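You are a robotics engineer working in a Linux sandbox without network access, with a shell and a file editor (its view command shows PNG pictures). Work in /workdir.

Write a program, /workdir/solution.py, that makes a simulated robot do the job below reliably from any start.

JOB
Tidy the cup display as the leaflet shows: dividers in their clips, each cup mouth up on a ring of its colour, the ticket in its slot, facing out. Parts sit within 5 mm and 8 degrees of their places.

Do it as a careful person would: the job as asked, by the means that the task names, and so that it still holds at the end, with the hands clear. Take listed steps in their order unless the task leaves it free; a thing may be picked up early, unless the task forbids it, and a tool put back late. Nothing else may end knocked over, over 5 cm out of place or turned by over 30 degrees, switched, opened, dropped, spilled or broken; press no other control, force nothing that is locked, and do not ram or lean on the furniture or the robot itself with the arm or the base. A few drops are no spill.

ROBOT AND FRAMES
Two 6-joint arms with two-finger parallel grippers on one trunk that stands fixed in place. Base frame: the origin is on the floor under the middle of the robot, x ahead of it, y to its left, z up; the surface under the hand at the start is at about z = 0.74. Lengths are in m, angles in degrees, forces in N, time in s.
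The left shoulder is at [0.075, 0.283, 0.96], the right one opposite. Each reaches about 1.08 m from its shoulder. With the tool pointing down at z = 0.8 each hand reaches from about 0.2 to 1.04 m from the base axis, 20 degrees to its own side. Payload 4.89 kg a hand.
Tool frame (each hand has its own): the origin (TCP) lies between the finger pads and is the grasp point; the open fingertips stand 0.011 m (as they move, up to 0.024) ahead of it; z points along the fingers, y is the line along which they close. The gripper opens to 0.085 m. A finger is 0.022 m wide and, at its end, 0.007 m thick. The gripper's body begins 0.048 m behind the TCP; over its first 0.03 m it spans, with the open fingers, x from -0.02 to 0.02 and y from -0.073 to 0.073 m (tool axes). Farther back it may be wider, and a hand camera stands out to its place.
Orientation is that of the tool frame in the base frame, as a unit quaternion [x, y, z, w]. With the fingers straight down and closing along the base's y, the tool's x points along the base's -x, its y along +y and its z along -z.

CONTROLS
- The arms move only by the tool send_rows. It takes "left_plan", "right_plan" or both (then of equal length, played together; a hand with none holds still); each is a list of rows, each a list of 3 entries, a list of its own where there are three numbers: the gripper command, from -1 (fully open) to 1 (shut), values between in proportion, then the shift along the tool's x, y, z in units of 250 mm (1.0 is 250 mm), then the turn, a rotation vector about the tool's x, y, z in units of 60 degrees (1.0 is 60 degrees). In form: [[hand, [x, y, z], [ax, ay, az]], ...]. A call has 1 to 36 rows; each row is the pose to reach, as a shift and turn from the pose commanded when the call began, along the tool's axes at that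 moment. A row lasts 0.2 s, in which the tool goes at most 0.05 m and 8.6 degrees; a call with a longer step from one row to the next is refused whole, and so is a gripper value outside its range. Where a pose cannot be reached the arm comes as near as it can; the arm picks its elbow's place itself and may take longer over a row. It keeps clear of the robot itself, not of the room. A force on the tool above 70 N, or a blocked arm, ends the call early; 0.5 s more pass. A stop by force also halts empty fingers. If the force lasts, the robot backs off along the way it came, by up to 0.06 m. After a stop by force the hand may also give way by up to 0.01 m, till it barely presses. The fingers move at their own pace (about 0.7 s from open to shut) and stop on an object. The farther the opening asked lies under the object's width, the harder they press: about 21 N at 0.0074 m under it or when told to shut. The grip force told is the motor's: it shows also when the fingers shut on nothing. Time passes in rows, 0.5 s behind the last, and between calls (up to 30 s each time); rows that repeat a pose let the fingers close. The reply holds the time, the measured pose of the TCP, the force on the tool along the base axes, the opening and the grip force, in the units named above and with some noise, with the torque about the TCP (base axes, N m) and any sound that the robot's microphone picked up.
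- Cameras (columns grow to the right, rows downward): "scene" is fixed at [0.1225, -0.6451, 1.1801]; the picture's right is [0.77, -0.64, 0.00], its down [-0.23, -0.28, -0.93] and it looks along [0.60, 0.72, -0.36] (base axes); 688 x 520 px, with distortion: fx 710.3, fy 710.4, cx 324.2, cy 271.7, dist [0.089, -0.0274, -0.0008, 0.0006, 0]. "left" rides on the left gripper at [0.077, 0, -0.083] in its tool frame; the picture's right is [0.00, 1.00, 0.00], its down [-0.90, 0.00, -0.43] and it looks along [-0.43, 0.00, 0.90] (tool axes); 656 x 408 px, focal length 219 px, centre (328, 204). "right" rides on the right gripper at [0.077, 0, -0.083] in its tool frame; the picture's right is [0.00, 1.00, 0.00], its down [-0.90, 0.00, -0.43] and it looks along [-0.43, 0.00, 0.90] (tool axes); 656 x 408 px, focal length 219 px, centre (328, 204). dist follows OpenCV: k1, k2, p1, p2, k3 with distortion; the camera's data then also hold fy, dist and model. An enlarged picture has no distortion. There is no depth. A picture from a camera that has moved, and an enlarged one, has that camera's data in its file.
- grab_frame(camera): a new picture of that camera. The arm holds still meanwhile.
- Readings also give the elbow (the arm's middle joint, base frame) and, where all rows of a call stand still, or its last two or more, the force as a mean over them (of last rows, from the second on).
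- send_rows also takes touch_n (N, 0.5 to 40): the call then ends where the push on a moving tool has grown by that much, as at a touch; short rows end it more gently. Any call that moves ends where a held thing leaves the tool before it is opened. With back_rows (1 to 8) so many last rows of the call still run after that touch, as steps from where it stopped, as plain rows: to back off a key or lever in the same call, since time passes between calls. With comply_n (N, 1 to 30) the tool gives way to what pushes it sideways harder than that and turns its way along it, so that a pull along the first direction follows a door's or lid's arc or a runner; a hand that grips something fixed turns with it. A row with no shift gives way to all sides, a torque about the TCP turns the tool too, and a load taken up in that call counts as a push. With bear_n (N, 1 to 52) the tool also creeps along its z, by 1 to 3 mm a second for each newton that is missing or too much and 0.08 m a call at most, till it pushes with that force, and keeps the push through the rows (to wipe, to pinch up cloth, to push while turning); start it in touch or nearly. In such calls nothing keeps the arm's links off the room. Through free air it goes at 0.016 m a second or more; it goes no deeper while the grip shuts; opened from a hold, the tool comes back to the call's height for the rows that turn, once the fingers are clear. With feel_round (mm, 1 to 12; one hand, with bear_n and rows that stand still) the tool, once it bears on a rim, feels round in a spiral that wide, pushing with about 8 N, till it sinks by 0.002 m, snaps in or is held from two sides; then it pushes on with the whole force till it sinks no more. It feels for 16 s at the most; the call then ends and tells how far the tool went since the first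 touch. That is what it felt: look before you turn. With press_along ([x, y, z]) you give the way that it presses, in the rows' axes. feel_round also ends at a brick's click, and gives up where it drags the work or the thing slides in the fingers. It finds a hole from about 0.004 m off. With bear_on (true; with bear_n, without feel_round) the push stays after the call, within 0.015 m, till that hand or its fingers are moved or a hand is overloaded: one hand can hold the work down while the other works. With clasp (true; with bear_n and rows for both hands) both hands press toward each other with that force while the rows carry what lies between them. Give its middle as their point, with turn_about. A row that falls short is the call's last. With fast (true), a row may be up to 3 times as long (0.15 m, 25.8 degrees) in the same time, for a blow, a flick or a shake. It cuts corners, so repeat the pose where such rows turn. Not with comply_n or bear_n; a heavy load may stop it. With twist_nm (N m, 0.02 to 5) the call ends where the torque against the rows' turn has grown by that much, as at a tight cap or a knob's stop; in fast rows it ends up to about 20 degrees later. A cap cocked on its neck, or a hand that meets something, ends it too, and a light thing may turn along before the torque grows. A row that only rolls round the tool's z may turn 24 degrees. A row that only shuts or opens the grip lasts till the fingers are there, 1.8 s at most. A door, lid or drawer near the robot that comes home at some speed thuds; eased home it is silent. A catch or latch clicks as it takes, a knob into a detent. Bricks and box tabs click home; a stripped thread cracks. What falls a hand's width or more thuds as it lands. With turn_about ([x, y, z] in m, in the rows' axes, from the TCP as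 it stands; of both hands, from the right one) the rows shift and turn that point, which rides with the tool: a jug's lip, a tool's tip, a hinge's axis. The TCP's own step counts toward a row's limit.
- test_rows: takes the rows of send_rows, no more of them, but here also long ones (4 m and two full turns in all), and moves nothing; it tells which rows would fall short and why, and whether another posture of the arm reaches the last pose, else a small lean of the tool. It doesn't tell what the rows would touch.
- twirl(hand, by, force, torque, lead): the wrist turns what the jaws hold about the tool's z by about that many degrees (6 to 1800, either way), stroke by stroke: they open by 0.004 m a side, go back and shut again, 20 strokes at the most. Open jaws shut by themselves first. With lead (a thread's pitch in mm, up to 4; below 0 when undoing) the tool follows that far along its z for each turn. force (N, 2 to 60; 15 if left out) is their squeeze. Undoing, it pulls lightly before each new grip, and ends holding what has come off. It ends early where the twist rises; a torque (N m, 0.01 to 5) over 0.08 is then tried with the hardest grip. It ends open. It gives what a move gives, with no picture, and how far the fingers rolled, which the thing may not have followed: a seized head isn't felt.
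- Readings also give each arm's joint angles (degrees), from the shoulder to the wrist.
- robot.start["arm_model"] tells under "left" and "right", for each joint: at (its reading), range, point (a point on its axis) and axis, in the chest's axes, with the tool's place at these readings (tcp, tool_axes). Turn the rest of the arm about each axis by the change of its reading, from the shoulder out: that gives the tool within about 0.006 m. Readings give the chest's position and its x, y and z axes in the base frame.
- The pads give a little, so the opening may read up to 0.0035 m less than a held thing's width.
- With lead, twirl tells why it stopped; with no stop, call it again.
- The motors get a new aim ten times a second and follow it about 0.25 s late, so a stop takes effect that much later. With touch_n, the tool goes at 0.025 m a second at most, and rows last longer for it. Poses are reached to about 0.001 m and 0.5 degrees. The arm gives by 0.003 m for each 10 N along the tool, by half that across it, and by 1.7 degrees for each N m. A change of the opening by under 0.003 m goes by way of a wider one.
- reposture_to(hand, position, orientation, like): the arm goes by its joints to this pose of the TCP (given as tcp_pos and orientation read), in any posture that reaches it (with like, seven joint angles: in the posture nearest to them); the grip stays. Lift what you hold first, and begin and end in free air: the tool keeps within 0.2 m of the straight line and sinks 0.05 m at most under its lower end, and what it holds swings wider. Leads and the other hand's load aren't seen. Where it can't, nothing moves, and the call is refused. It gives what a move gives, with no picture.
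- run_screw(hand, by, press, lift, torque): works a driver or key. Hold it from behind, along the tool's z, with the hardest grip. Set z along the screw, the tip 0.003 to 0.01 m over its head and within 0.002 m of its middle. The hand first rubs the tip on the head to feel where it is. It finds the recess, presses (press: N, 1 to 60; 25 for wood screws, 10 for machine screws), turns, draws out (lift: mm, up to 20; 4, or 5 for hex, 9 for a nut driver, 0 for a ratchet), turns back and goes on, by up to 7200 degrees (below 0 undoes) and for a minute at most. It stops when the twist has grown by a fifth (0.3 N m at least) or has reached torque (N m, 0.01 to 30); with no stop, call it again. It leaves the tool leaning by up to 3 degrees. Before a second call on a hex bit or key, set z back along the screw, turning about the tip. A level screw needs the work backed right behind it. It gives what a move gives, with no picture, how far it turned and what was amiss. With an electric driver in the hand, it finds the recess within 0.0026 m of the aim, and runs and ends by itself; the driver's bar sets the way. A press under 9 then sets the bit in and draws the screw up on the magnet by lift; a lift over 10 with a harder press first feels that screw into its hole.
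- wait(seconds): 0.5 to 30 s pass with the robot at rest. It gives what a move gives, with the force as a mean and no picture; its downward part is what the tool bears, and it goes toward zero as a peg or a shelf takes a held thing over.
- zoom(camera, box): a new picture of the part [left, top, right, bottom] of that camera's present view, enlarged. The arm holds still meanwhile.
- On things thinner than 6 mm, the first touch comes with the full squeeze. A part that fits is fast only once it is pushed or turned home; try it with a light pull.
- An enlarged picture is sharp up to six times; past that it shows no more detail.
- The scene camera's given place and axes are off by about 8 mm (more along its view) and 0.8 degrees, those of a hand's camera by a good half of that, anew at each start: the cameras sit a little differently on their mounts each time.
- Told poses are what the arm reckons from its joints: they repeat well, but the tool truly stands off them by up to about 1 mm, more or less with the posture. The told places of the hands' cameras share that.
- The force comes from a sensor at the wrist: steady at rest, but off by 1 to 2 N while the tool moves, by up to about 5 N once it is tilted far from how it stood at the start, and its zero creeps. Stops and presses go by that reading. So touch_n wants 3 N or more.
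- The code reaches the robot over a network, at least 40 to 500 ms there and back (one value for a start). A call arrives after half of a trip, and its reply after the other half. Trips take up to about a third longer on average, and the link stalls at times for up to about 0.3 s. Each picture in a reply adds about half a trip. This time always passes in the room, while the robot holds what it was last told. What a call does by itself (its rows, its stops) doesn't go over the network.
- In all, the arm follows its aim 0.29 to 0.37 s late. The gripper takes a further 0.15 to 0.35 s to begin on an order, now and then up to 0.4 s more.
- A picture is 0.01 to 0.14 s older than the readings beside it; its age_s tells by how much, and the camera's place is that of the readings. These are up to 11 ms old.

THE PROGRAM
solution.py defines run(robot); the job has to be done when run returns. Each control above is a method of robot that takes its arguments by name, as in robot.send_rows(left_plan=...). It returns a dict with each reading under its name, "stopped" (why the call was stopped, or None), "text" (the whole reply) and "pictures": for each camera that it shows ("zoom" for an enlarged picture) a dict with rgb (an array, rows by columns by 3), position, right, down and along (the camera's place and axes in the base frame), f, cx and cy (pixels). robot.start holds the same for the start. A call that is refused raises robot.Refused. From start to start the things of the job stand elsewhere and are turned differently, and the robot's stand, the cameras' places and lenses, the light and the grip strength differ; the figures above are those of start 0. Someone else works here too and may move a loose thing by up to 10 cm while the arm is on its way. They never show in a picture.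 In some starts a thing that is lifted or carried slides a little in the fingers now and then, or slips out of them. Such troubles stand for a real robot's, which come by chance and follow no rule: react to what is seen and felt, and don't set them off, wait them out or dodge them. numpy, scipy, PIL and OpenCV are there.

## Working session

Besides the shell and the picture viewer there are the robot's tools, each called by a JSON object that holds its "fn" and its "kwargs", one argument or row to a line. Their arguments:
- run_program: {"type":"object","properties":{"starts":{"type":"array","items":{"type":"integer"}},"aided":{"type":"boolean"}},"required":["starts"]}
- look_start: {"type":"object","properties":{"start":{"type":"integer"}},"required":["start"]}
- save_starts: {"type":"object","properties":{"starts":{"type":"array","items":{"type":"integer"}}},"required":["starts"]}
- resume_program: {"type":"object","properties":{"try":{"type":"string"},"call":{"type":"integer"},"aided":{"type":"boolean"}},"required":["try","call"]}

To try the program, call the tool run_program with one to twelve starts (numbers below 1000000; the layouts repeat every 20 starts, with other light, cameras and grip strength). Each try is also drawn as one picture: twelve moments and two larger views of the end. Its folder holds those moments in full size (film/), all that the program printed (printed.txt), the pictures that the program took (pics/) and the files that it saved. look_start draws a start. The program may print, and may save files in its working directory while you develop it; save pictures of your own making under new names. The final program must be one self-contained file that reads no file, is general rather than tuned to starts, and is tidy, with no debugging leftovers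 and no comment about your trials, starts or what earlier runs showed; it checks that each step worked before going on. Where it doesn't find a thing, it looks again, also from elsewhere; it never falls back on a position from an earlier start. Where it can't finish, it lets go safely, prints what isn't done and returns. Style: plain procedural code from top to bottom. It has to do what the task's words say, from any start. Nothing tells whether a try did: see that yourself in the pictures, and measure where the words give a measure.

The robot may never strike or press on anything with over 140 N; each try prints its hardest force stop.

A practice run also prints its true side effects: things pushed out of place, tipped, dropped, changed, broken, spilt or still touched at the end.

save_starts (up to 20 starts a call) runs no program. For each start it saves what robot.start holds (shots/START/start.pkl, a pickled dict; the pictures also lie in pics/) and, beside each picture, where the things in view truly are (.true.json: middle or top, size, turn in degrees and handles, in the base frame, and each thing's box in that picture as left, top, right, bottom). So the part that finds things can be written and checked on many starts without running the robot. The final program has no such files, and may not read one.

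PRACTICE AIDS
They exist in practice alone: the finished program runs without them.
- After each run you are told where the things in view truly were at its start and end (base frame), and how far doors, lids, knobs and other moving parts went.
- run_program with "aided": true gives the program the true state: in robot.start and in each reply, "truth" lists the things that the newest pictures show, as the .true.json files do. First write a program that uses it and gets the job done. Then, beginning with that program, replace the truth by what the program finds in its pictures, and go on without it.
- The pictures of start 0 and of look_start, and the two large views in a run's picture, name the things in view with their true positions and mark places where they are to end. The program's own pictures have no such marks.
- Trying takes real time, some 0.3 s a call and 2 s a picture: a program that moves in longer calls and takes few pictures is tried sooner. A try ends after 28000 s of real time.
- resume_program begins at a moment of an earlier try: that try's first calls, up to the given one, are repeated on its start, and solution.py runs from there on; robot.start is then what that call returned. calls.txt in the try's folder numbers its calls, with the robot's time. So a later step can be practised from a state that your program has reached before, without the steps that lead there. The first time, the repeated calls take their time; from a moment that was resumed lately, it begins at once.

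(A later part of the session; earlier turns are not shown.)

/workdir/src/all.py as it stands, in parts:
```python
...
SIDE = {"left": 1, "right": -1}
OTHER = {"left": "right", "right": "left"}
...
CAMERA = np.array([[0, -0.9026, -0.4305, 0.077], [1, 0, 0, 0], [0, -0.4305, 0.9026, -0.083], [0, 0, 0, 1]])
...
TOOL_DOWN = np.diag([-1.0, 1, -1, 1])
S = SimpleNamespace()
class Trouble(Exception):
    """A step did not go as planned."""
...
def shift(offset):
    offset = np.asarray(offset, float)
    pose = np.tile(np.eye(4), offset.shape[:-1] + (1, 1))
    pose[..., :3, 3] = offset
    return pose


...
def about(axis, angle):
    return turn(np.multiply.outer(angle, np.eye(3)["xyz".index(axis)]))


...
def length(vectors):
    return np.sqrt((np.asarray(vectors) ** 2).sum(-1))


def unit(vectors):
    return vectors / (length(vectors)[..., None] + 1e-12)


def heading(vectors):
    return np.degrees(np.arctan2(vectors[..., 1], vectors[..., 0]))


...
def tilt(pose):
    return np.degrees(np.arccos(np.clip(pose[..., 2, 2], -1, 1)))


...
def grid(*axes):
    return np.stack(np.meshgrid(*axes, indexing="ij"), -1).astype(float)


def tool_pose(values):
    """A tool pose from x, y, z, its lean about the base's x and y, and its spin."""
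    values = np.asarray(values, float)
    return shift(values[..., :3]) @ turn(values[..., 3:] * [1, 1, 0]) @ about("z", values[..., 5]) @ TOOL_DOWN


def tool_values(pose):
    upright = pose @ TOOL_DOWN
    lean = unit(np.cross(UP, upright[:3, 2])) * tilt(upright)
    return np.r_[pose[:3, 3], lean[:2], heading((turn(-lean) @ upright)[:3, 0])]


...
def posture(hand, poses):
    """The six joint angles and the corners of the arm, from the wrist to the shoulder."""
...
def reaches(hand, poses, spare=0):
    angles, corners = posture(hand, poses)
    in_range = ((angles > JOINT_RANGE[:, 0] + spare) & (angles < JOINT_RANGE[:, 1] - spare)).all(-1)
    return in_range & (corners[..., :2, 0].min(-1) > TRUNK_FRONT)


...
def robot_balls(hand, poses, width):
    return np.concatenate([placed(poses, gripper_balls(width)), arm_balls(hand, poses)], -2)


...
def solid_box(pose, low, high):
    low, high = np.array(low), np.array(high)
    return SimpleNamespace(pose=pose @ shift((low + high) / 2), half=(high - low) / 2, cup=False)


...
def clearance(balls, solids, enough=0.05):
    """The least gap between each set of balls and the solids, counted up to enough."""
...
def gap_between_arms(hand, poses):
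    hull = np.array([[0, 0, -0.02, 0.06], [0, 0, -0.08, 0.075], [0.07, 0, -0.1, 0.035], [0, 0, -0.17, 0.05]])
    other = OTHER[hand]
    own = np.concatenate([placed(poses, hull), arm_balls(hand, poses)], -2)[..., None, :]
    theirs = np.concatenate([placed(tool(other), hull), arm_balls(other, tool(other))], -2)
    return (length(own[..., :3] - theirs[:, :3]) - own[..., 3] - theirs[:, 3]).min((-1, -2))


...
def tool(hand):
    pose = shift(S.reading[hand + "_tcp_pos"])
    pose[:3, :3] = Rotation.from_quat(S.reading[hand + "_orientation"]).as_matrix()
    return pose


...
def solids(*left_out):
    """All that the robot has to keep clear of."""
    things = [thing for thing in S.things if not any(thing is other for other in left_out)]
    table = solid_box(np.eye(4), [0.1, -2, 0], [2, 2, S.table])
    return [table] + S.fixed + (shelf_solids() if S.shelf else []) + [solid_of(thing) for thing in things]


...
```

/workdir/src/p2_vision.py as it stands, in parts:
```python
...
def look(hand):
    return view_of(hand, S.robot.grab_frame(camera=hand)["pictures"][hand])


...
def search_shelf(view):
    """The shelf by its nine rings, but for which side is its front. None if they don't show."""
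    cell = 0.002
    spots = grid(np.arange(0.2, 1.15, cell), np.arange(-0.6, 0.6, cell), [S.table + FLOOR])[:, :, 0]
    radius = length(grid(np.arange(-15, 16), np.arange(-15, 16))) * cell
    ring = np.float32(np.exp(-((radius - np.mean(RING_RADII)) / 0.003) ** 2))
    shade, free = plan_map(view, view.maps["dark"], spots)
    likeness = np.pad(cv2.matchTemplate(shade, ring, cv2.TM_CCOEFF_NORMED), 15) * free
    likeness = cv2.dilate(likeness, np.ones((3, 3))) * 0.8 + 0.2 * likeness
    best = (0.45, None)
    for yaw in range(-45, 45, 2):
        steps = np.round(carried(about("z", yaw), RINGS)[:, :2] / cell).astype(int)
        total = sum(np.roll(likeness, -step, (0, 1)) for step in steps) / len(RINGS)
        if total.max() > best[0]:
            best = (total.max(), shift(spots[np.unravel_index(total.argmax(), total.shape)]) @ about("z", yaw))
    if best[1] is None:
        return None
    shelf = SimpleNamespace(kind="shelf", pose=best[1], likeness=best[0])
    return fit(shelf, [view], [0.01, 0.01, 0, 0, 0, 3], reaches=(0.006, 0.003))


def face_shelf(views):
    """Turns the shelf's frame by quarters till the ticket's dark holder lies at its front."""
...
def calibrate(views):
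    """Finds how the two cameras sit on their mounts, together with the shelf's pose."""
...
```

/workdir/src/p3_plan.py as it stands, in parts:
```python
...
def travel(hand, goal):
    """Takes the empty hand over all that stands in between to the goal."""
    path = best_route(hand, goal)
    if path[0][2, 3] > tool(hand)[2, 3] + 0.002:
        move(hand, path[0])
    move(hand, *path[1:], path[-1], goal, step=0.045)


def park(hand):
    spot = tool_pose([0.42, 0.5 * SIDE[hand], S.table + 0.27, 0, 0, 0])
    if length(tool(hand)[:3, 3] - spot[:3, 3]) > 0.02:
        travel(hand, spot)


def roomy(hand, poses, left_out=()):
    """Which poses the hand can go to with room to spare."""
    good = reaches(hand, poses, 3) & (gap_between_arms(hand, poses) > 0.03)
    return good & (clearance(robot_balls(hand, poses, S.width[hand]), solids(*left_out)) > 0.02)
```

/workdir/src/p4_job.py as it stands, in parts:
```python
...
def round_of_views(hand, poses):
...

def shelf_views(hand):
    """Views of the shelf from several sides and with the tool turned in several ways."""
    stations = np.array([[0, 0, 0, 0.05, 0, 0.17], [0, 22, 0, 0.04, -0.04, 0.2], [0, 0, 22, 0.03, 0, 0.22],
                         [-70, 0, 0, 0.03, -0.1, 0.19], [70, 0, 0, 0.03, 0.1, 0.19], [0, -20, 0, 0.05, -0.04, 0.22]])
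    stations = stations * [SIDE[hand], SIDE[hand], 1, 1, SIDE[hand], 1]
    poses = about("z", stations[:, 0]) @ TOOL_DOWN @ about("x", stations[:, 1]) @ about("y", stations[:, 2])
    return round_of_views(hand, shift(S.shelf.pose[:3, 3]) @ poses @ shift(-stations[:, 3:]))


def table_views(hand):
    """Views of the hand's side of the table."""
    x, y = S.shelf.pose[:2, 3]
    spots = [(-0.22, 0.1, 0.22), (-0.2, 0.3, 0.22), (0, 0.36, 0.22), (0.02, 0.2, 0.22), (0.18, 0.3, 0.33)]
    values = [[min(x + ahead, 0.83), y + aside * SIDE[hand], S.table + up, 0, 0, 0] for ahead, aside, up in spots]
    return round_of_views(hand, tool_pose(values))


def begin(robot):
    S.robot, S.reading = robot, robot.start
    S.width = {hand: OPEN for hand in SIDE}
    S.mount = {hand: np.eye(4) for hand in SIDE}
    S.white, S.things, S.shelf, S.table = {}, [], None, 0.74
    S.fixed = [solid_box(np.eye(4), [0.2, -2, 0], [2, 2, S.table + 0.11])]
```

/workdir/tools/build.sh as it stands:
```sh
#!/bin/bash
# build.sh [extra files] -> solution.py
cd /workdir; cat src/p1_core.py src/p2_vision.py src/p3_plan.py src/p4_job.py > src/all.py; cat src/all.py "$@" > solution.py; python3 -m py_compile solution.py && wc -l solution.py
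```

View /workdir/view/a.png

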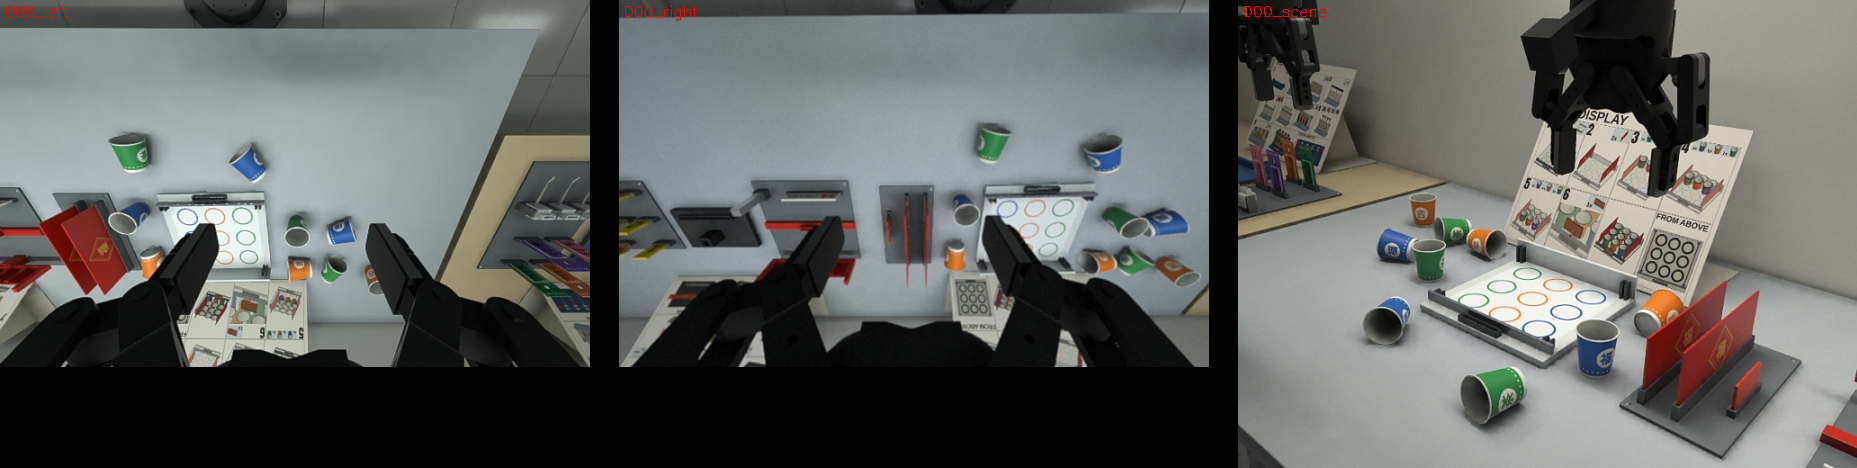

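```bash
cd /workdir; df -h . | tail -1; cat >> src/p4_job.py <<'E'


def find_shelf():
    """Seeks the shelf in the first pictures, then from other places above the table."""
    views = [view_of(hand, S.robot.start["pictures"][hand]) for hand in SIDE]
    spots = [(x, y) for y in (0, 0.2, -0.2) for x in (0.66, 0.52, 0.78)]
    while True:
        found = [shelf for shelf in map(search_shelf, views) if shelf]
        if found:
            S.shelf = max(found, key=lambda shelf: shelf.likeness)
            face_shelf(views)
            return
        if not spots:
            raise Trouble("the shelf is nowhere to be seen")
        x, y = spots.pop(0)
        views = round_of_views("left" if y >= 0 else "right", tool_pose([[x, y, S.table + 0.32, 0, 0, 0]]))
E
sed -i 's/best = (0.45, None)/best = (0.72, None)/' src/p2_vision.py
cat > dev/wrap.py <<'E'


# ---- dev only
import pickle, time, traceback
np.set_printoptions(precision=4, suppress=True, linewidth=200)
LOG = []
TRUTH = {}
_view_of = view_of
def view_of(hand, picture):
    LOG.append(dict(hand=hand, pic={k: v for k, v in picture.items() if k != 'rgb'}, png=cv2.imencode('.png', picture['rgb'])[1],
                    reading={k: v for k, v in S.reading.items() if k not in ('pictures', 'arm_model', 'truth', 'text')},
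                    truth=TRUTH.get('last'), mount=dict(S.mount), stage=getattr(S, 'stage', '')))
    v = _view_of(hand, picture); v.index = len(LOG) - 1
    return v
def _things(r):
    t = r.get('truth')
    return t['things'] if isinstance(t, dict) else t
class Spy:
    def __init__(self, robot):
        self.robot, self.start, self.Refused, self.calls = robot, robot.start, robot.Refused, 0
        TRUTH['last'] = _things(robot.start)
    def __getattr__(self, name):
        def call(**kw):
            r = getattr(self.robot, name)(**kw); self.calls += 1
            if r.get('truth') and name != 'send_rows': TRUTH['last'] = _things(r)
            if name == 'send_rows':
                extra = [l for l in r['text'].split('\n') if l and not l.startswith(('time:', 'left_', 'right_', 'chest', 'left joints', 'right joints', 'truth'))]
                if extra or r['stopped']: print(f"   [call {self.calls} t={r['time']}]", r['stopped'], [e[:160] for e in extra])
            return r
        return call
def dump():
    pickle.dump(LOG, open('log.pkl', 'wb'))
E
cat > dev/run_survey.py <<'E'
def run(robot):
    try:
        begin(Spy(robot)); t0=time.time()
        find_shelf()
        x = S.shelf.pose[0, 3]
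        S.fixed.append(solid_box(np.eye(4), [x + 0.15, -2, 0], [2, 2, S.table + 0.28]))
        near=[]
        for h in SIDE:
            S.stage='shelf'; v=shelf_views(h); near+=v
            S.stage='table'; w=table_views(h); print(h,len(v),len(w),S.reading['time'],time.time()-t0)
        print(calibrate(near), S.shelf.pose[:3,3], heading(S.shelf.pose[:3,0]), time.time()-t0)
    except Exception:
        traceback.print_exc()
    dump()
E
tools/build.sh dev/wrap.py dev/run_survey.py
```

```text
/dev/vda        252G  1.6G   80G   2% /
749 solution.py
```

{"fn": "run_program", "kwargs": {
  "starts": [18,7],
  "aided": true
}}

```text
start 18: the program ran to its end; ended at 61 s after 30 calls; force stops 0; side effects: none; picture: runs/007_start18/film.png
truly, at the start (base frame, m): cup display shelf middle [0.758, 0.066, 0.766], turned -89.0 degrees; shelf divider middle [0.765, -0.2, 0.791], turned 0.0 degrees; shelf divider middle [0.765, -0.245, 0.791], turned 0.0 degrees; cup price ticket middle [0.745, -0.29, 0.767], turned -180.0 degrees; blue paper cup middle [0.563, 0.166, 0.765], turned -55.0 degrees; orange paper cup middle [0.889, 0.482, 0.771], turned -143.0 degrees; green paper cup middle [0.722, 0.265, 0.771], turned -54.0 degrees; blue paper cup middle [0.74, 0.374, 0.765], turned -156.0 degrees; orange paper cup middle [0.865, 0.272, 0.765], turned -2.0 degrees; green paper cup middle [0.865, 0.363, 0.765], turned -111.0 degrees; green paper cup middle [0.539, -0.071, 0.765], turned -97.0 degrees; blue paper cup middle [0.684, -0.114, 0.771], turned -109.0 degrees; orange paper cup middle [0.835, -0.119, 0.765], turned 90.0 degrees; name plate middle [0.655, -0.46, 0.764], turned -90.0 degrees
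truly, at the end (base frame, m): cup display shelf middle [0.758, 0.066, 0.766], turned -89.0 degrees; shelf divider middle [0.765, -0.2, 0.791], turned 0.0 degrees; shelf divider middle [0.765, -0.245, 0.791], turned 0.0 degrees; cup price ticket middle [0.745, -0.29, 0.767], turned -180.0 degrees; blue paper cup middle [0.563, 0.166, 0.765], turned -55.0 degrees; orange paper cup middle [0.889, 0.482, 0.771], turned -143.0 degrees; green paper cup middle [0.722, 0.265, 0.771], turned -54.0 degrees; blue paper cup middle [0.74, 0.374, 0.765], turned -156.0 degrees; orange paper cup middle [0.865, 0.272, 0.765], turned -2.0 degrees; green paper cup middle [0.865, 0.363, 0.765], turned -111.0 degrees; green paper cup middle [0.539, -0.071, 0.765], turned -97.0 degrees; blue paper cup middle [0.684, -0.114, 0.771], turned -109.0 degrees; orange paper cup middle [0.835, -0.119, 0.765], turned 90.0 degrees; figure cassette middle [0.84, -0.49, 0.796], turned -90.0 degrees; top rail middle [0.745, -0.49, 0.758], turned -90.0 degrees; name plate middle [0.655, -0.46, 0.764], turned -90.0 degrees
left 2 5 31.6 36.32292151451111
right 1 5 60.6 66.86198782920837
0.14318203023041387 [0.7652 0.0657 0.7517] 1.848083172023245 67.0018880367279

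start 7: the program ran to its end; ended at 61 s after 34 calls; force stops 0; side effects: none; picture: runs/007_start7/film.png
truly, at the start (base frame, m): cup display shelf middle [0.562, 0.113, 0.766], turned 178.0 degrees; shelf divider middle [0.665, -0.15, 0.791], turned 0.0 degrees; shelf divider middle [0.665, -0.195, 0.791], turned 0.0 degrees; cup price ticket middle [0.645, -0.24, 0.767], turned -180.0 degrees; blue paper cup middle [0.522, 0.299, 0.765], turned -61.0 degrees; orange paper cup middle [0.409, 0.417, 0.771], turned 127.0 degrees; green paper cup middle [0.664, 0.306, 0.771], turned -63.0 degrees; blue paper cup middle [0.658, 0.433, 0.765], turned -174.0 degrees; orange paper cup middle [0.77, 0.317, 0.765], turned -10.0 degrees; green paper cup middle [0.829, 0.448, 0.765], turned -93.0 degrees; green paper cup middle [0.511, -0.082, 0.765], turned -114.0 degrees; blue paper cup middle [0.655, -0.077, 0.771], turned 163.0 degrees; orange paper cup middle [0.768, -0.052, 0.765], turned 86.0 degrees; name plate middle [0.555, -0.41, 0.764], turned -90.0 degrees; cup display leaflet middle [0.926, 0.142, 0.873], turned -90.0 degrees
truly, at the end (base frame, m): cup display shelf middle [0.562, 0.113, 0.766], turned 178.0 degrees; shelf divider middle [0.665, -0.15, 0.791], turned 0.0 degrees; shelf divider middle [0.665, -0.195, 0.791], turned 0.0 degrees; cup price ticket middle [0.645, -0.24, 0.767], turned -180.0 degrees; blue paper cup middle [0.522, 0.299, 0.765], turned -61.0 degrees; orange paper cup middle [0.409, 0.417, 0.771], turned 127.0 degrees; green paper cup middle [0.664, 0.306, 0.771], turned -63.0 degrees; blue paper cup middle [0.658, 0.433, 0.765], turned -174.0 degrees; orange paper cup middle [0.77, 0.317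, 0.765], turned -10.0 degrees; green paper cup middle [0.829, 0.448, 0.765], turned -93.0 degrees; green paper cup middle [0.511, -0.082, 0.765], turned -114.0 degrees; blue paper cup middle [0.655, -0.077, 0.771], turned 163.0 degrees; orange paper cup middle [0.768, -0.052, 0.765], turned 86.0 degrees; figure cassette middle [0.74, -0.44, 0.796], turned -90.0 degrees; top rail middle [0.645, -0.44, 0.758], turned -90.0 degrees; name plate middle [0.555, -0.41, 0.764], turned -90.0 degrees
left 3 5 29.6 36.43362879753113
right 3 5 60.5 71.41264081001282
0.13741329836975955 [0.5632 0.1042 0.7525] -91.56584241127999 71.63400077819824
```

```bash
cd /workdir; python3 - <<'E'
s=open('dev/run_survey.py').read()
s=s.replace("solid_box(np.eye(4), [x + 0.15, -2, 0], [2, 2, S.table + 0.28])","solid_box(shift([x + 0.13, 0, S.table]) @ about('y', 20), [0, -2, 0], [0.3, 2, 0.3])")
open('dev/run_survey.py','w').write(s)
E
cat > /tmp/t.py <<'E'
import sys,pickle
sys.path.insert(0,'src')
import all as A
from all import *
for s in (18,7,0,1,14):
    d=pickle.load(open(f'shots/{s}/start.pkl','rb'));begin(SimpleNamespace(start=d))
    x,y={18:(0.765,0.066),7:(0.563,0.104),0:(0.687,0.02),1:(0.69,-0.08),14:(0.6,0.0)}[s]
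    S.shelf=SimpleNamespace(pose=shift([x,y,0.752]))
    S.fixed.append(solid_box(shift([x + 0.13, 0, S.table]) @ about('y', 20), [0, -2, 0], [0.3, 2, 0.3]))
    def rov(hand,poses):
        S.reading=dict(d);S.reading[OTHER[hand]+'_tcp_pos']=[0.42,-0.5*SIDE[hand],1.01]
        print(s,hand,reaches(hand,poses,3)*1,gap_between_arms(hand,poses).round(2),clearance(robot_balls(hand, poses, S.width[hand]), solids()).round(3))
    A.round_of_views=rov
    for h in SIDE: shelf_views(h)
E
python3 /tmp/t.py
```

```text
18 left [1 1 0 1 1 0] [0.38 0.42 0.4  0.39 0.39 0.35] [0.05  0.044 0.024 0.037 0.037 0.05 ]
18 right [0 1 0 0 0 0] [0.34 0.39 0.37 0.36 0.35 0.3 ] [0.05  0.044 0.024 0.037 0.037 0.05 ]
7 left [1 1 1 1 1 1] [0.35 0.4  0.38 0.36 0.36 0.32] [0.05  0.044 0.024 0.037 0.037 0.05 ]
7 right [1 1 0 1 1 1] [0.29 0.35 0.32 0.3  0.29 0.2 ] [0.05  0.044 0.024 0.037 0.037 0.05 ]
0 left [1 1 0 1 1 1] [0.35 0.4  0.38 0.36 0.36 0.31] [0.05  0.044 0.024 0.037 0.037 0.05 ]
0 right [1 1 0 1 1 0] [0.34 0.39 0.37 0.35 0.35 0.3 ] [0.05  0.044 0.024 0.037 0.037 0.05 ]
1 left [1 1 0 1 0 0] [0.32 0.38 0.35 0.34 0.33 0.28] [0.05  0.044 0.024 0.037 0.037 0.05 ]
1 right [1 1 0 1 1 1] [0.37 0.41 0.4  0.38 0.38 0.33] [0.05  0.044 0.024 0.037 0.037 0.05 ]
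14 left [1 1 1 1 1 1] [0.33 0.38 0.36 0.34 0.34 0.29] [0.05  0.044 0.024 0.037 0.037 0.05 ]
14 right [1 1 1 1 1 1] [0.33 0.38 0.36 0.34 0.34 0.29] [0.05  0.044 0.024 0.037 0.037 0.05 ]
```

```bash
cd /workdir; python3 - <<'E'
s=open('src/p4_job.py').read()
a=s.index("def shelf_views");b=s.index("def table_views")
s=s[:a]+'''def shelf_views(hand):
    """Views of the shelf that differ much in where the camera is and how it is turned."""
    park(OTHER[hand])
    poses, sides = viewpoints(hand, S.shelf.pose[:3, 3], [0.29])
    spins = np.array([tool_values(pose)[5] for pose in poses])
    handy = (abs(spins) < 95) & (sides[:, 2] > 0.75)
    if handy.sum() < 5:
        raise Trouble(f"the {hand} hand can't get a view of the shelf")
    poses, spins = poses[handy], spins[handy]
    traits = np.c_[poses[:, :3, :3].reshape(-1, 9), 2 * sides[handy]]
    chosen = [sides[handy, 2].argmax()]
    while len(chosen) < 5:
        chosen.append(length(traits[:, None] - traits[chosen]).min(1).argmax())
    return round_of_views(hand, poses[sorted(chosen, key=lambda index: spins[index])])


'''+s[b:]
open('src/p4_job.py','w').write(s)
E
cat >> src/p3_plan.py <<'E'


def viewpoints(hand, target, distances):
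    """The free poses whose camera has the target clear of the fingers, and from which side each sees it."""
    spin, lean_x, lean_y, aside, distance = grid(np.arange(-180, 180, 30), [-22, 0, 22], [-25, 0, 22],
                                                 [-0.8, -0.4, 0, 0.4, 0.8], distances).reshape(-1, 5).T
    sight = unit(np.c_[np.full_like(aside, -0.14), aside, np.ones_like(aside)])
    poses = shift(target) @ about("z", spin) @ TOOL_DOWN @ about("x", lean_x) @ about("y", lean_y)
    poses = poses @ shift(-CAMERA[:3, 3] - sight * distance[:, None])
    poses = poses[roomy(hand, poses)]
    return poses, unit((poses @ CAMERA)[:, :3, 3] - target)


def look_at(hand, target, sides, distance=0.24):
    """A view of the target from as near to one of the sides as the hand can get."""
    poses, seen_from = viewpoints(hand, target, [distance, 1.25 * distance])
    if not len(poses):
        raise Trouble(f"the {hand} hand can't get a view")
    astray = np.degrees(np.arccos(np.clip(seen_from @ unit(np.array(sides, float)).T, -1, 1))).min(1)
    rolls = abs(posture(hand, poses)[0][:, 5] - posture(hand, tool(hand))[0][5])
    cost = astray + 0.1 * rolls + 0.15 * tilt(poses @ TOOL_DOWN) + 60 * length((poses @ CAMERA)[:, :3, 3] - target)
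    travel(hand, poses[cost.argmin()])
    return look(hand)
E
tools/build.sh dev/wrap.py dev/run_survey.py
```

```text
779 solution.py
```

{"fn": "run_program", "kwargs": {
  "starts": [18,4,5,13,19,10,16,1],
  "aided": true
}}

```text
start 18: the program ran to its end; ended at 94 s after 44 calls; force stops 0; side effects: none; picture: runs/008_start18/film.png
truly, at the start (base frame, m): cup display shelf middle [0.758, 0.066, 0.766], turned -89.0 degrees; shelf divider middle [0.765, -0.2, 0.791], turned 0.0 degrees; shelf divider middle [0.765, -0.245, 0.791], turned 0.0 degrees; cup price ticket middle [0.745, -0.29, 0.767], turned -180.0 degrees; blue paper cup middle [0.563, 0.166, 0.765], turned -55.0 degrees; orange paper cup middle [0.889, 0.482, 0.771], turned -143.0 degrees; green paper cup middle [0.722, 0.265, 0.771], turned -54.0 degrees; blue paper cup middle [0.74, 0.374, 0.765], turned -156.0 degrees; orange paper cup middle [0.865, 0.272, 0.765], turned -2.0 degrees; green paper cup middle [0.865, 0.363, 0.765], turned -111.0 degrees; green paper cup middle [0.539, -0.071, 0.765], turned -97.0 degrees; blue paper cup middle [0.684, -0.114, 0.771], turned -109.0 degrees; orange paper cup middle [0.835, -0.119, 0.765], turned 90.0 degrees; name plate middle [0.655, -0.46, 0.764], turned -90.0 degrees
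truly, at the end (base frame, m): cup display shelf middle [0.758, 0.066, 0.766], turned -89.0 degrees; shelf divider middle [0.765, -0.2, 0.791], turned 0.0 degrees; shelf divider middle [0.765, -0.245, 0.791], turned 0.0 degrees; cup price ticket middle [0.745, -0.29, 0.767], turned -180.0 degrees; blue paper cup middle [0.563, 0.166, 0.765], turned -55.0 degrees; orange paper cup middle [0.889, 0.482, 0.771], turned -143.0 degrees; green paper cup middle [0.722, 0.265, 0.771], turned -54.0 degrees; blue paper cup middle [0.74, 0.374, 0.765], turned -156.0 degrees; orange paper cup middle [0.865, 0.272, 0.765], turned -2.0 degrees; green paper cup middle [0.865, 0.363, 0.765], turned -111.0 degrees; green paper cup middle [0.539, -0.071, 0.765], turned -97.0 degrees; blue paper cup middle [0.684, -0.114, 0.771], turned -109.0 degrees; orange paper cup middle [0.835, -0.119, 0.765], turned 90.0 degrees; figure cassette middle [0.84, -0.49, 0.796], turned -90.0 degrees; top rail middle [0.745, -0.49, 0.758], turned -90.0 degrees; name plate middle [0.655, -0.46, 0.764], turned -90.0 degrees
left 5 5 47.3 46.67298340797424
right 5 5 93.8 87.38666248321533
0.18252672364605144 [0.7664 0.0658 0.7524] 1.2231863950589716 87.87713098526001

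start 4: the program ran to its end; ended at 80 s after 42 calls; force stops 0; side effects: none; picture: runs/008_start4/film.png
truly, at the start (base frame, m): cup display shelf middle [0.738, -0.018, 0.766], turned -89.0 degrees; shelf divider middle [0.765, -0.3, 0.791], turned 0.0 degrees; shelf divider middle [0.765, -0.345, 0.791], turned 0.0 degrees; cup price ticket middle [0.745, -0.39, 0.767], turned -180.0 degrees; blue paper cup middle [0.662, 0.166, 0.765], turned -70.0 degrees; orange paper cup middle [0.546, 0.13, 0.771], turned -88.0 degrees; green paper cup middle [1.018, 0.293, 0.771], turned 149.0 degrees; blue paper cup middle [0.739, 0.287, 0.765], turned -170.0 degrees; orange paper cup middle [0.812, 0.167, 0.765], turned -18.0 degrees; green paper cup middle [0.877, 0.262, 0.765], turned -80.0 degrees; green paper cup middle [0.665, -0.245, 0.765], turned -85.0 degrees; blue paper cup middle [0.757, -0.235, 0.771], turned 175.0 degrees; orange paper cup middle [0.856, -0.21, 0.765], turned 78.0 degrees; name plate middle [0.655, -0.56, 0.764], turned -90.0 degrees; figure cassette middle [0.84, -0.59, 0.796], turned -90.0 degrees; top rail middle [0.745, -0.59, 0.758], turned -90.0 degrees
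truly, at the end (base frame, m): cup display shelf middle [0.738, -0.018, 0.766], turned -89.0 degrees; shelf divider middle [0.765, -0.3, 0.791], turned 0.0 degrees; shelf divider middle [0.765, -0.345, 0.791], turned 0.0 degrees; cup price ticket middle [0.745, -0.39, 0.767], turned -180.0 degrees; blue paper cup middle [0.662, 0.166, 0.765], turned -70.0 degrees; orange paper cup middle [0.546, 0.13, 0.771], turned -88.0 degrees; green paper cup middle [1.018, 0.293, 0.771], turned 149.0 degrees; blue paper cup middle [0.739, 0.287, 0.765], turned -170.0 degrees; orange paper cup middle [0.812, 0.167, 0.765], turned -18.0 degrees; green paper cup middle [0.877, 0.262, 0.765], turned -80.0 degrees; green paper cup middle [0.665, -0.245, 0.765], turned -85.0 degrees; blue paper cup middle [0.757, -0.235, 0.771], turned 175.0 degrees; orange paper cup middle [0.856, -0.21, 0.765], turned 78.0 degrees; figure cassette middle [0.84, -0.59, 0.796], turned -90.0 degrees; display hook middle [0.634, 0.711, 0.779], turned -90.0 degrees; cup display leaflet middle [1.014, -0.013, 0.873], turned -90.0 degrees
left 5 5 38.6 40.62450957298279
right 5 5 79.5 79.48526883125305
0.17888494877380806 [ 0.7463 -0.0179  0.7513] 1.2534556055016375 79.95060062408447

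start 5: the program ran to its end; ended at 101 s after 42 calls; force stops 0; side effects: none; picture: runs/008_start5/film.png
truly, at the start (base frame, m): cup display shelf middle [0.636, 0.084, 0.766], turned -92.0 degrees; shelf divider middle [0.665, -0.2, 0.791], turned 0.0 degrees; shelf divider middle [0.665, -0.245, 0.791], turned 0.0 degrees; cup price ticket middle [0.645, -0.29, 0.767], turned -180.0 degrees; blue paper cup middle [0.547, 0.26, 0.765], turned -91.0 degrees; orange paper cup middle [0.734, 0.525, 0.771], turned 12.0 degrees; green paper cup middle [0.544, 0.398, 0.771], turned 164.0 degrees; blue paper cup middle [0.663, 0.414, 0.765], turned -179.0 degrees; orange paper cup middle [0.706, 0.274, 0.765], turned 2.0 degrees; green paper cup middle [0.794, 0.401, 0.765], turned -111.0 degrees; green paper cup middle [0.45, -0.019, 0.765], turned -133.0 degrees; blue paper cup middle [0.543, -0.113, 0.771], turned -11.0 degrees; orange paper cup middle [0.684, -0.11, 0.765], turned 73.0 degrees
truly, at the end (base frame, m): cup display shelf middle [0.636, 0.084, 0.766], turned -92.0 degrees; shelf divider middle [0.665, -0.2, 0.791], turned 0.0 degrees; shelf divider middle [0.665, -0.245, 0.791], turned 0.0 degrees; cup price ticket middle [0.645, -0.29, 0.767], turned -180.0 degrees; blue paper cup middle [0.547, 0.26, 0.765], turned -91.0 degrees; orange paper cup middle [0.734, 0.525, 0.771], turned 12.0 degrees; green paper cup middle [0.544, 0.398, 0.771], turned 164.0 degrees; blue paper cup middle [0.663, 0.414, 0.765], turned -179.0 degrees; orange paper cup middle [0.706, 0.274, 0.765], turned 2.0 degrees; green paper cup middle [0.794, 0.401, 0.765], turned -111.0 degrees; green paper cup middle [0.45, -0.019, 0.765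], turned -133.0 degrees; blue paper cup middle [0.543, -0.113, 0.771], turned -11.0 degrees; orange paper cup middle [0.684, -0.11, 0.765], turned 73.0 degrees; figure cassette middle [0.74, -0.49, 0.796], turned -90.0 degrees; cup display leaflet middle [0.934, 0.07, 0.873], turned -90.0 degrees; display hook middle [0.534, 0.811, 0.779], turned -90.0 degrees
left 5 5 49.4 46.23531746864319
right 5 5 99.9 90.24759769439697
0.3075040342449097 [0.6447 0.0841 0.7522] -1.667689396376214 90.72252655029297

start 13: the program ran to its end; ended at 90 s after 42 calls; force stops 0; side effects: none; picture: runs/008_start13/film.png
truly, at the start (base frame, m): cup display shelf middle [0.671, 0.072, 0.766], turned 176.0 degrees; shelf divider middle [0.665, -0.2, 0.791], turned 0.0 degrees; shelf divider middle [0.665, -0.245, 0.791], turned 0.0 degrees; cup price ticket middle [0.645, -0.29, 0.767], turned -180.0 degrees; blue paper cup middle [0.457, 0.147, 0.765], turned -101.0 degrees; orange paper cup middle [0.529, 0.386, 0.771], turned 119.0 degrees; green paper cup middle [0.663, 0.263, 0.771], turned -43.0 degrees; blue paper cup middle [0.661, 0.402, 0.765], turned -161.0 degrees; orange paper cup middle [0.788, 0.286, 0.765], turned -1.0 degrees; green paper cup middle [0.834, 0.397, 0.765], turned -89.0 degrees; green paper cup middle [0.541, -0.111, 0.765], turned -71.0 degrees; blue paper cup middle [0.645, -0.121, 0.771], turned -17.0 degrees; orange paper cup middle [0.742, -0.131, 0.765], turned 94.0 degrees; name plate middle [0.555, -0.46, 0.764], turned -90.0 degrees; cup display leaflet middle [0.934, 0.07, 0.873], turned -90.0 degrees; figure cassette middle [0.74, -0.49, 0.796], turned -90.0 degrees
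truly, at the end (base frame, m): cup display shelf middle [0.671, 0.072, 0.766], turned 176.0 degrees; shelf divider middle [0.665, -0.2, 0.791], turned 0.0 degrees; shelf divider middle [0.665, -0.245, 0.791], turned 0.0 degrees; cup price ticket middle [0.645, -0.29, 0.767], turned -180.0 degrees; blue paper cup middle [0.457, 0.147, 0.765], turned -101.0 degrees; orange paper cup middle [0.529, 0.386, 0.771], turned 119.0 degrees; green paper cup middle [0.663, 0.263, 0.771], turned -43.0 degrees; blue paper cup middle [0.661, 0.402, 0.765], turned -161.0 degrees; orange paper cup middle [0.788, 0.286, 0.765], turned -1.0 degrees; green paper cup middle [0.834, 0.397, 0.765], turned -89.0 degrees; green paper cup middle [0.541, -0.111, 0.765], turned -71.0 degrees; blue paper cup middle [0.645, -0.121, 0.771], turned -17.0 degrees; orange paper cup middle [0.742, -0.131, 0.765], turned 94.0 degrees; figure cassette middle [0.74, -0.49, 0.796], turned -90.0 degrees; cup display leaflet middle [0.934, 0.07, 0.873], turned -90.0 degrees; display hook middle [0.533, 0.811, 0.779], turned -90.0 degrees
left 5 5 44.2 38.97724533081055
right 5 5 89.5 84.06149864196777
0.14912174568388434 [0.6695 0.0631 0.7518] -94.27249128243848 84.5142080783844

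start 19: the program ran to its end; ended at 100 s after 42 calls; force stops 0; side effects: none; picture: runs/008_start19/film.png
truly, at the start (base frame, m): cup display shelf middle [0.605, 0.022, 0.766], turned 93.0 degrees; shelf divider middle [0.665, -0.25, 0.791], turned 0.0 degrees; shelf divider middle [0.665, -0.295, 0.791], turned 0.0 degrees; cup price ticket middle [0.645, -0.34, 0.767], turned -180.0 degrees; blue paper cup middle [0.545, 0.26, 0.765], turned -65.0 degrees; orange paper cup middle [0.541, 0.373, 0.771], turned 101.0 degrees; green paper cup middle [0.656, 0.212, 0.771], turned -45.0 degrees; blue paper cup middle [0.652, 0.341, 0.765], turned -173.0 degrees; orange paper cup middle [0.748, 0.228, 0.765], turned 7.0 degrees; green paper cup middle [0.843, 0.311, 0.765], turned -107.0 degrees; green paper cup middle [0.564, -0.184, 0.765], turned -90.0 degrees; blue paper cup middle [0.664, -0.163, 0.771], turned -25.0 degrees; orange paper cup middle [0.758, -0.17, 0.765], turned 80.0 degrees; cup display leaflet middle [0.913, -0.017, 0.873], turned -89.0 degrees; figure cassette middle [0.74, -0.54, 0.796], turned -90.0 degrees; name plate middle [0.555, -0.51, 0.764], turned -90.0 degrees
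truly, at the end (base frame, m): cup display shelf middle [0.605, 0.022, 0.766], turned 93.0 degrees; shelf divider middle [0.665, -0.25, 0.791], turned 0.0 degrees; shelf divider middle [0.665, -0.295, 0.791], turned 0.0 degrees; cup price ticket middle [0.645, -0.34, 0.767], turned -180.0 degrees; blue paper cup middle [0.545, 0.26, 0.765], turned -65.0 degrees; orange paper cup middle [0.541, 0.373, 0.771], turned 101.0 degrees; green paper cup middle [0.656, 0.212, 0.771], turned -45.0 degrees; blue paper cup middle [0.652, 0.341, 0.765], turned -173.0 degrees; orange paper cup middle [0.748, 0.228, 0.765], turned 7.0 degrees; green paper cup middle [0.843, 0.311, 0.765], turned -107.0 degrees; green paper cup middle [0.564, -0.184, 0.765], turned -90.0 degrees; blue paper cup middle [0.664, -0.163, 0.771], turned -25.0 degrees; orange paper cup middle [0.758, -0.17, 0.765], turned 80.0 degrees; display hook middle [0.534, 0.761, 0.779], turned -90.0 degrees; figure cassette middle [0.74, -0.54, 0.796], turned -90.0 degrees; cup display leaflet middle [0.913, -0.017, 0.873], turned -89.0 degrees
left 5 5 48.6 45.29384922981262
right 5 5 98.8 90.83658385276794
0.28634695700515733 [0.5964 0.0224 0.7523] -176.9817979800117 91.3391044139862

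start 10: the program ran to its end; ended at 85 s after 42 calls; force stops 0; side effects: none; picture: runs/008_start10/film.png
truly, at the start (base frame, m): cup display shelf middle [0.614, 0.015, 0.766], turned -88.0 degrees; shelf divider middle [0.665, -0.25, 0.791], turned 0.0 degrees; shelf divider middle [0.665, -0.295, 0.791], turned 0.0 degrees; cup price ticket middle [0.645, -0.34, 0.767], turned -180.0 degrees; blue paper cup middle [0.521, 0.219, 0.765], turned -41.0 degrees; orange paper cup middle [0.528, 0.327, 0.771], turned 118.0 degrees; green paper cup middle [0.663, 0.21, 0.771], turned -50.0 degrees; blue paper cup middle [0.641, 0.354, 0.765], turned -149.0 degrees; orange paper cup middle [0.767, 0.23, 0.765], turned -20.0 degrees; green paper cup middle [0.786, 0.357, 0.765], turned -137.0 degrees; green paper cup middle [0.428, -0.122, 0.765], turned -71.0 degrees; blue paper cup middle [0.648, -0.173, 0.771], turned -22.0 degrees; orange paper cup middle [0.743, -0.198, 0.765], turned 78.0 degrees; name plate middle [0.555, -0.51, 0.764], turned -90.0 degrees; figure cassette middle [0.74, -0.54, 0.796], turned -90.0 degrees; top rail middle [0.645, -0.54, 0.758], turned -90.0 degrees
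truly, at the end (base frame, m): cup display shelf middle [0.614, 0.015, 0.766], turned -88.0 degrees; shelf divider middle [0.665, -0.25, 0.791], turned 0.0 degrees; shelf divider middle [0.665, -0.295, 0.791], turned 0.0 degrees; cup price ticket middle [0.645, -0.34, 0.767], turned -180.0 degrees; blue paper cup middle [0.521, 0.219, 0.765], turned -41.0 degrees; orange paper cup middle [0.528, 0.327, 0.771], turned 118.0 degrees; green paper cup middle [0.663, 0.21, 0.771], turned -50.0 degrees; blue paper cup middle [0.641, 0.354, 0.765], turned -149.0 degrees; orange paper cup middle [0.767, 0.23, 0.765], turned -20.0 degrees; green paper cup middle [0.786, 0.357, 0.765], turned -137.0 degrees; green paper cup middle [0.428, -0.122, 0.765], turned -71.0 degrees; blue paper cup middle [0.648, -0.173, 0.771], turned -22.0 degrees; orange paper cup middle [0.743, -0.198, 0.765], turned 78.0 degrees; figure cassette middle [0.74, -0.54, 0.796], turned -90.0 degrees; cup display leaflet middle [0.924, -0.004, 0.873], turned -90.0 degrees; top rail middle [0.645, -0.54, 0.758], turned -90.0 degrees
left 5 5 40.7 36.97554421424866
right 5 5 84.4 78.92189121246338
0.1468852840385975 [0.6231 0.0157 0.7521] 2.3849834957163663 79.3917179107666

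start 16: the program ran to its end; ended at 80 s after 42 calls; force stops 0; side effects: none; picture: runs/008_start16/film.png
truly, at the start (base frame, m): cup display shelf middle [0.693, 0.076, 0.766], turned -85.0 degrees; shelf divider middle [0.715, -0.2, 0.791], turned 0.0 degrees; shelf divider middle [0.715, -0.245, 0.791], turned 0.0 degrees; cup price ticket middle [0.695, -0.29, 0.767], turned -180.0 degrees; blue paper cup middle [0.651, 0.268, 0.765], turned -82.0 degrees; orange paper cup middle [0.523, 0.268, 0.771], turned -130.0 degrees; green paper cup middle [0.461, 0.359, 0.771], turned 14.0 degrees; blue paper cup middle [0.707, 0.397, 0.765], turned -176.0 degrees; orange paper cup middle [0.786, 0.286, 0.765], turned 4.0 degrees; green paper cup middle [0.807, 0.425, 0.765], turned -109.0 degrees; green paper cup middle [0.596, -0.138, 0.765], turned -106.0 degrees; blue paper cup middle [0.462, 0.104, 0.771], turned 105.0 degrees; orange paper cup middle [0.807, -0.13, 0.765], turned 72.0 degrees; name plate middle [0.605, -0.46, 0.764], turned -90.0 degrees
truly, at the end (base frame, m): cup display shelf middle [0.693, 0.076, 0.766], turned -85.0 degrees; shelf divider middle [0.715, -0.2, 0.791], turned 0.0 degrees; shelf divider middle [0.715, -0.245, 0.791], turned 0.0 degrees; cup price ticket middle [0.695, -0.29, 0.767], turned -180.0 degrees; blue paper cup middle [0.651, 0.268, 0.765], turned -82.0 degrees; orange paper cup middle [0.523, 0.268, 0.771], turned -130.0 degrees; green paper cup middle [0.461, 0.359, 0.771], turned 14.0 degrees; blue paper cup middle [0.707, 0.397, 0.765], turned -176.0 degrees; orange paper cup middle [0.786, 0.286, 0.765], turned 4.0 degrees; green paper cup middle [0.807, 0.425, 0.765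], turned -109.0 degrees; green paper cup middle [0.596, -0.138, 0.765], turned -106.0 degrees; blue paper cup middle [0.462, 0.104, 0.771], turned 105.0 degrees; orange paper cup middle [0.807, -0.13, 0.765], turned 72.0 degrees; figure cassette middle [0.79, -0.49, 0.796], turned -90.0 degrees; cup display leaflet middle [0.97, 0.042, 0.873], turned -91.0 degrees; top rail middle [0.695, -0.49, 0.758], turned -90.0 degrees
left 5 5 39.2 36.991217851638794
right 5 5 79.4 76.86524987220764
0.2430228254434221 [0.7019 0.0763 0.7521] 5.051116499739967 77.35695242881775

start 1: the program ran to its end; ended at 82 s after 44 calls; force stops 0; side effects: none; picture: runs/008_start1/film.png
truly, at the start (base frame, m): cup display shelf middle [0.686, -0.078, 0.766], turned -96.0 degrees; shelf divider middle [0.665, -0.35, 0.791], turned 0.0 degrees; shelf divider middle [0.665, -0.395, 0.791], turned 0.0 degrees; cup price ticket middle [0.645, -0.44, 0.767], turned -180.0 degrees; blue paper cup middle [0.466, 0.107, 0.765], turned -60.0 degrees; orange paper cup middle [0.442, 0.201, 0.771], turned 103.0 degrees; green paper cup middle [0.661, 0.125, 0.771], turned 85.0 degrees; blue paper cup middle [0.567, 0.235, 0.765], turned -153.0 degrees; orange paper cup middle [0.746, 0.132, 0.765], turned 14.0 degrees; green paper cup middle [0.772, 0.265, 0.765], turned -136.0 degrees; green paper cup middle [0.504, -0.277, 0.765], turned -88.0 degrees; blue paper cup middle [0.456, -0.053, 0.771], turned -135.0 degrees; orange paper cup middle [0.749, -0.282, 0.765], turned 43.0 degrees; name plate middle [0.555, -0.61, 0.764], turned -90.0 degrees; top rail middle [0.645, -0.64, 0.758], turned -90.0 degrees
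truly, at the end (base frame, m): cup display shelf middle [0.686, -0.078, 0.766], turned -96.0 degrees; shelf divider middle [0.665, -0.35, 0.791], turned 0.0 degrees; shelf divider middle [0.665, -0.395, 0.791], turned 0.0 degrees; cup price ticket middle [0.645, -0.44, 0.767], turned -180.0 degrees; blue paper cup middle [0.466, 0.107, 0.765], turned -60.0 degrees; orange paper cup middle [0.442, 0.201, 0.771], turned 103.0 degrees; green paper cup middle [0.661, 0.125, 0.771], turned 85.0 degrees; blue paper cup middle [0.567, 0.235, 0.765], turned -153.0 degrees; orange paper cup middle [0.746, 0.132, 0.765], turned 14.0 degrees; green paper cup middle [0.772, 0.265, 0.765], turned -136.0 degrees; green paper cup middle [0.504, -0.277, 0.765], turned -88.0 degrees; blue paper cup middle [0.456, -0.053, 0.771], turned -135.0 degrees; orange paper cup middle [0.749, -0.282, 0.765], turned 43.0 degrees; display hook middle [0.534, 0.661, 0.779], turned -90.0 degrees; display hook middle [0.534, 0.713, 0.779], turned -90.0 degrees; display hook middle [0.534, 0.765, 0.779], turned -90.0 degrees
left 5 5 40.1 41.24715304374695
right 5 5 81.4 79.89007425308228
0.2489521850508697 [ 0.6948 -0.08    0.7524] -6.297709771402652 80.35026597976685
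```

```bash
cd /workdir; ls runs; cat runs/008_start4/pics/*_left.true.json 2>/dev/null | head -c 300
```

```text
002_start1
003_start0
004_start0
005_start0
006_start0
007_start18
007_start7
008_start1
008_start10
008_start13
008_start16
008_start18
008_start19
008_start4
008_start5
```

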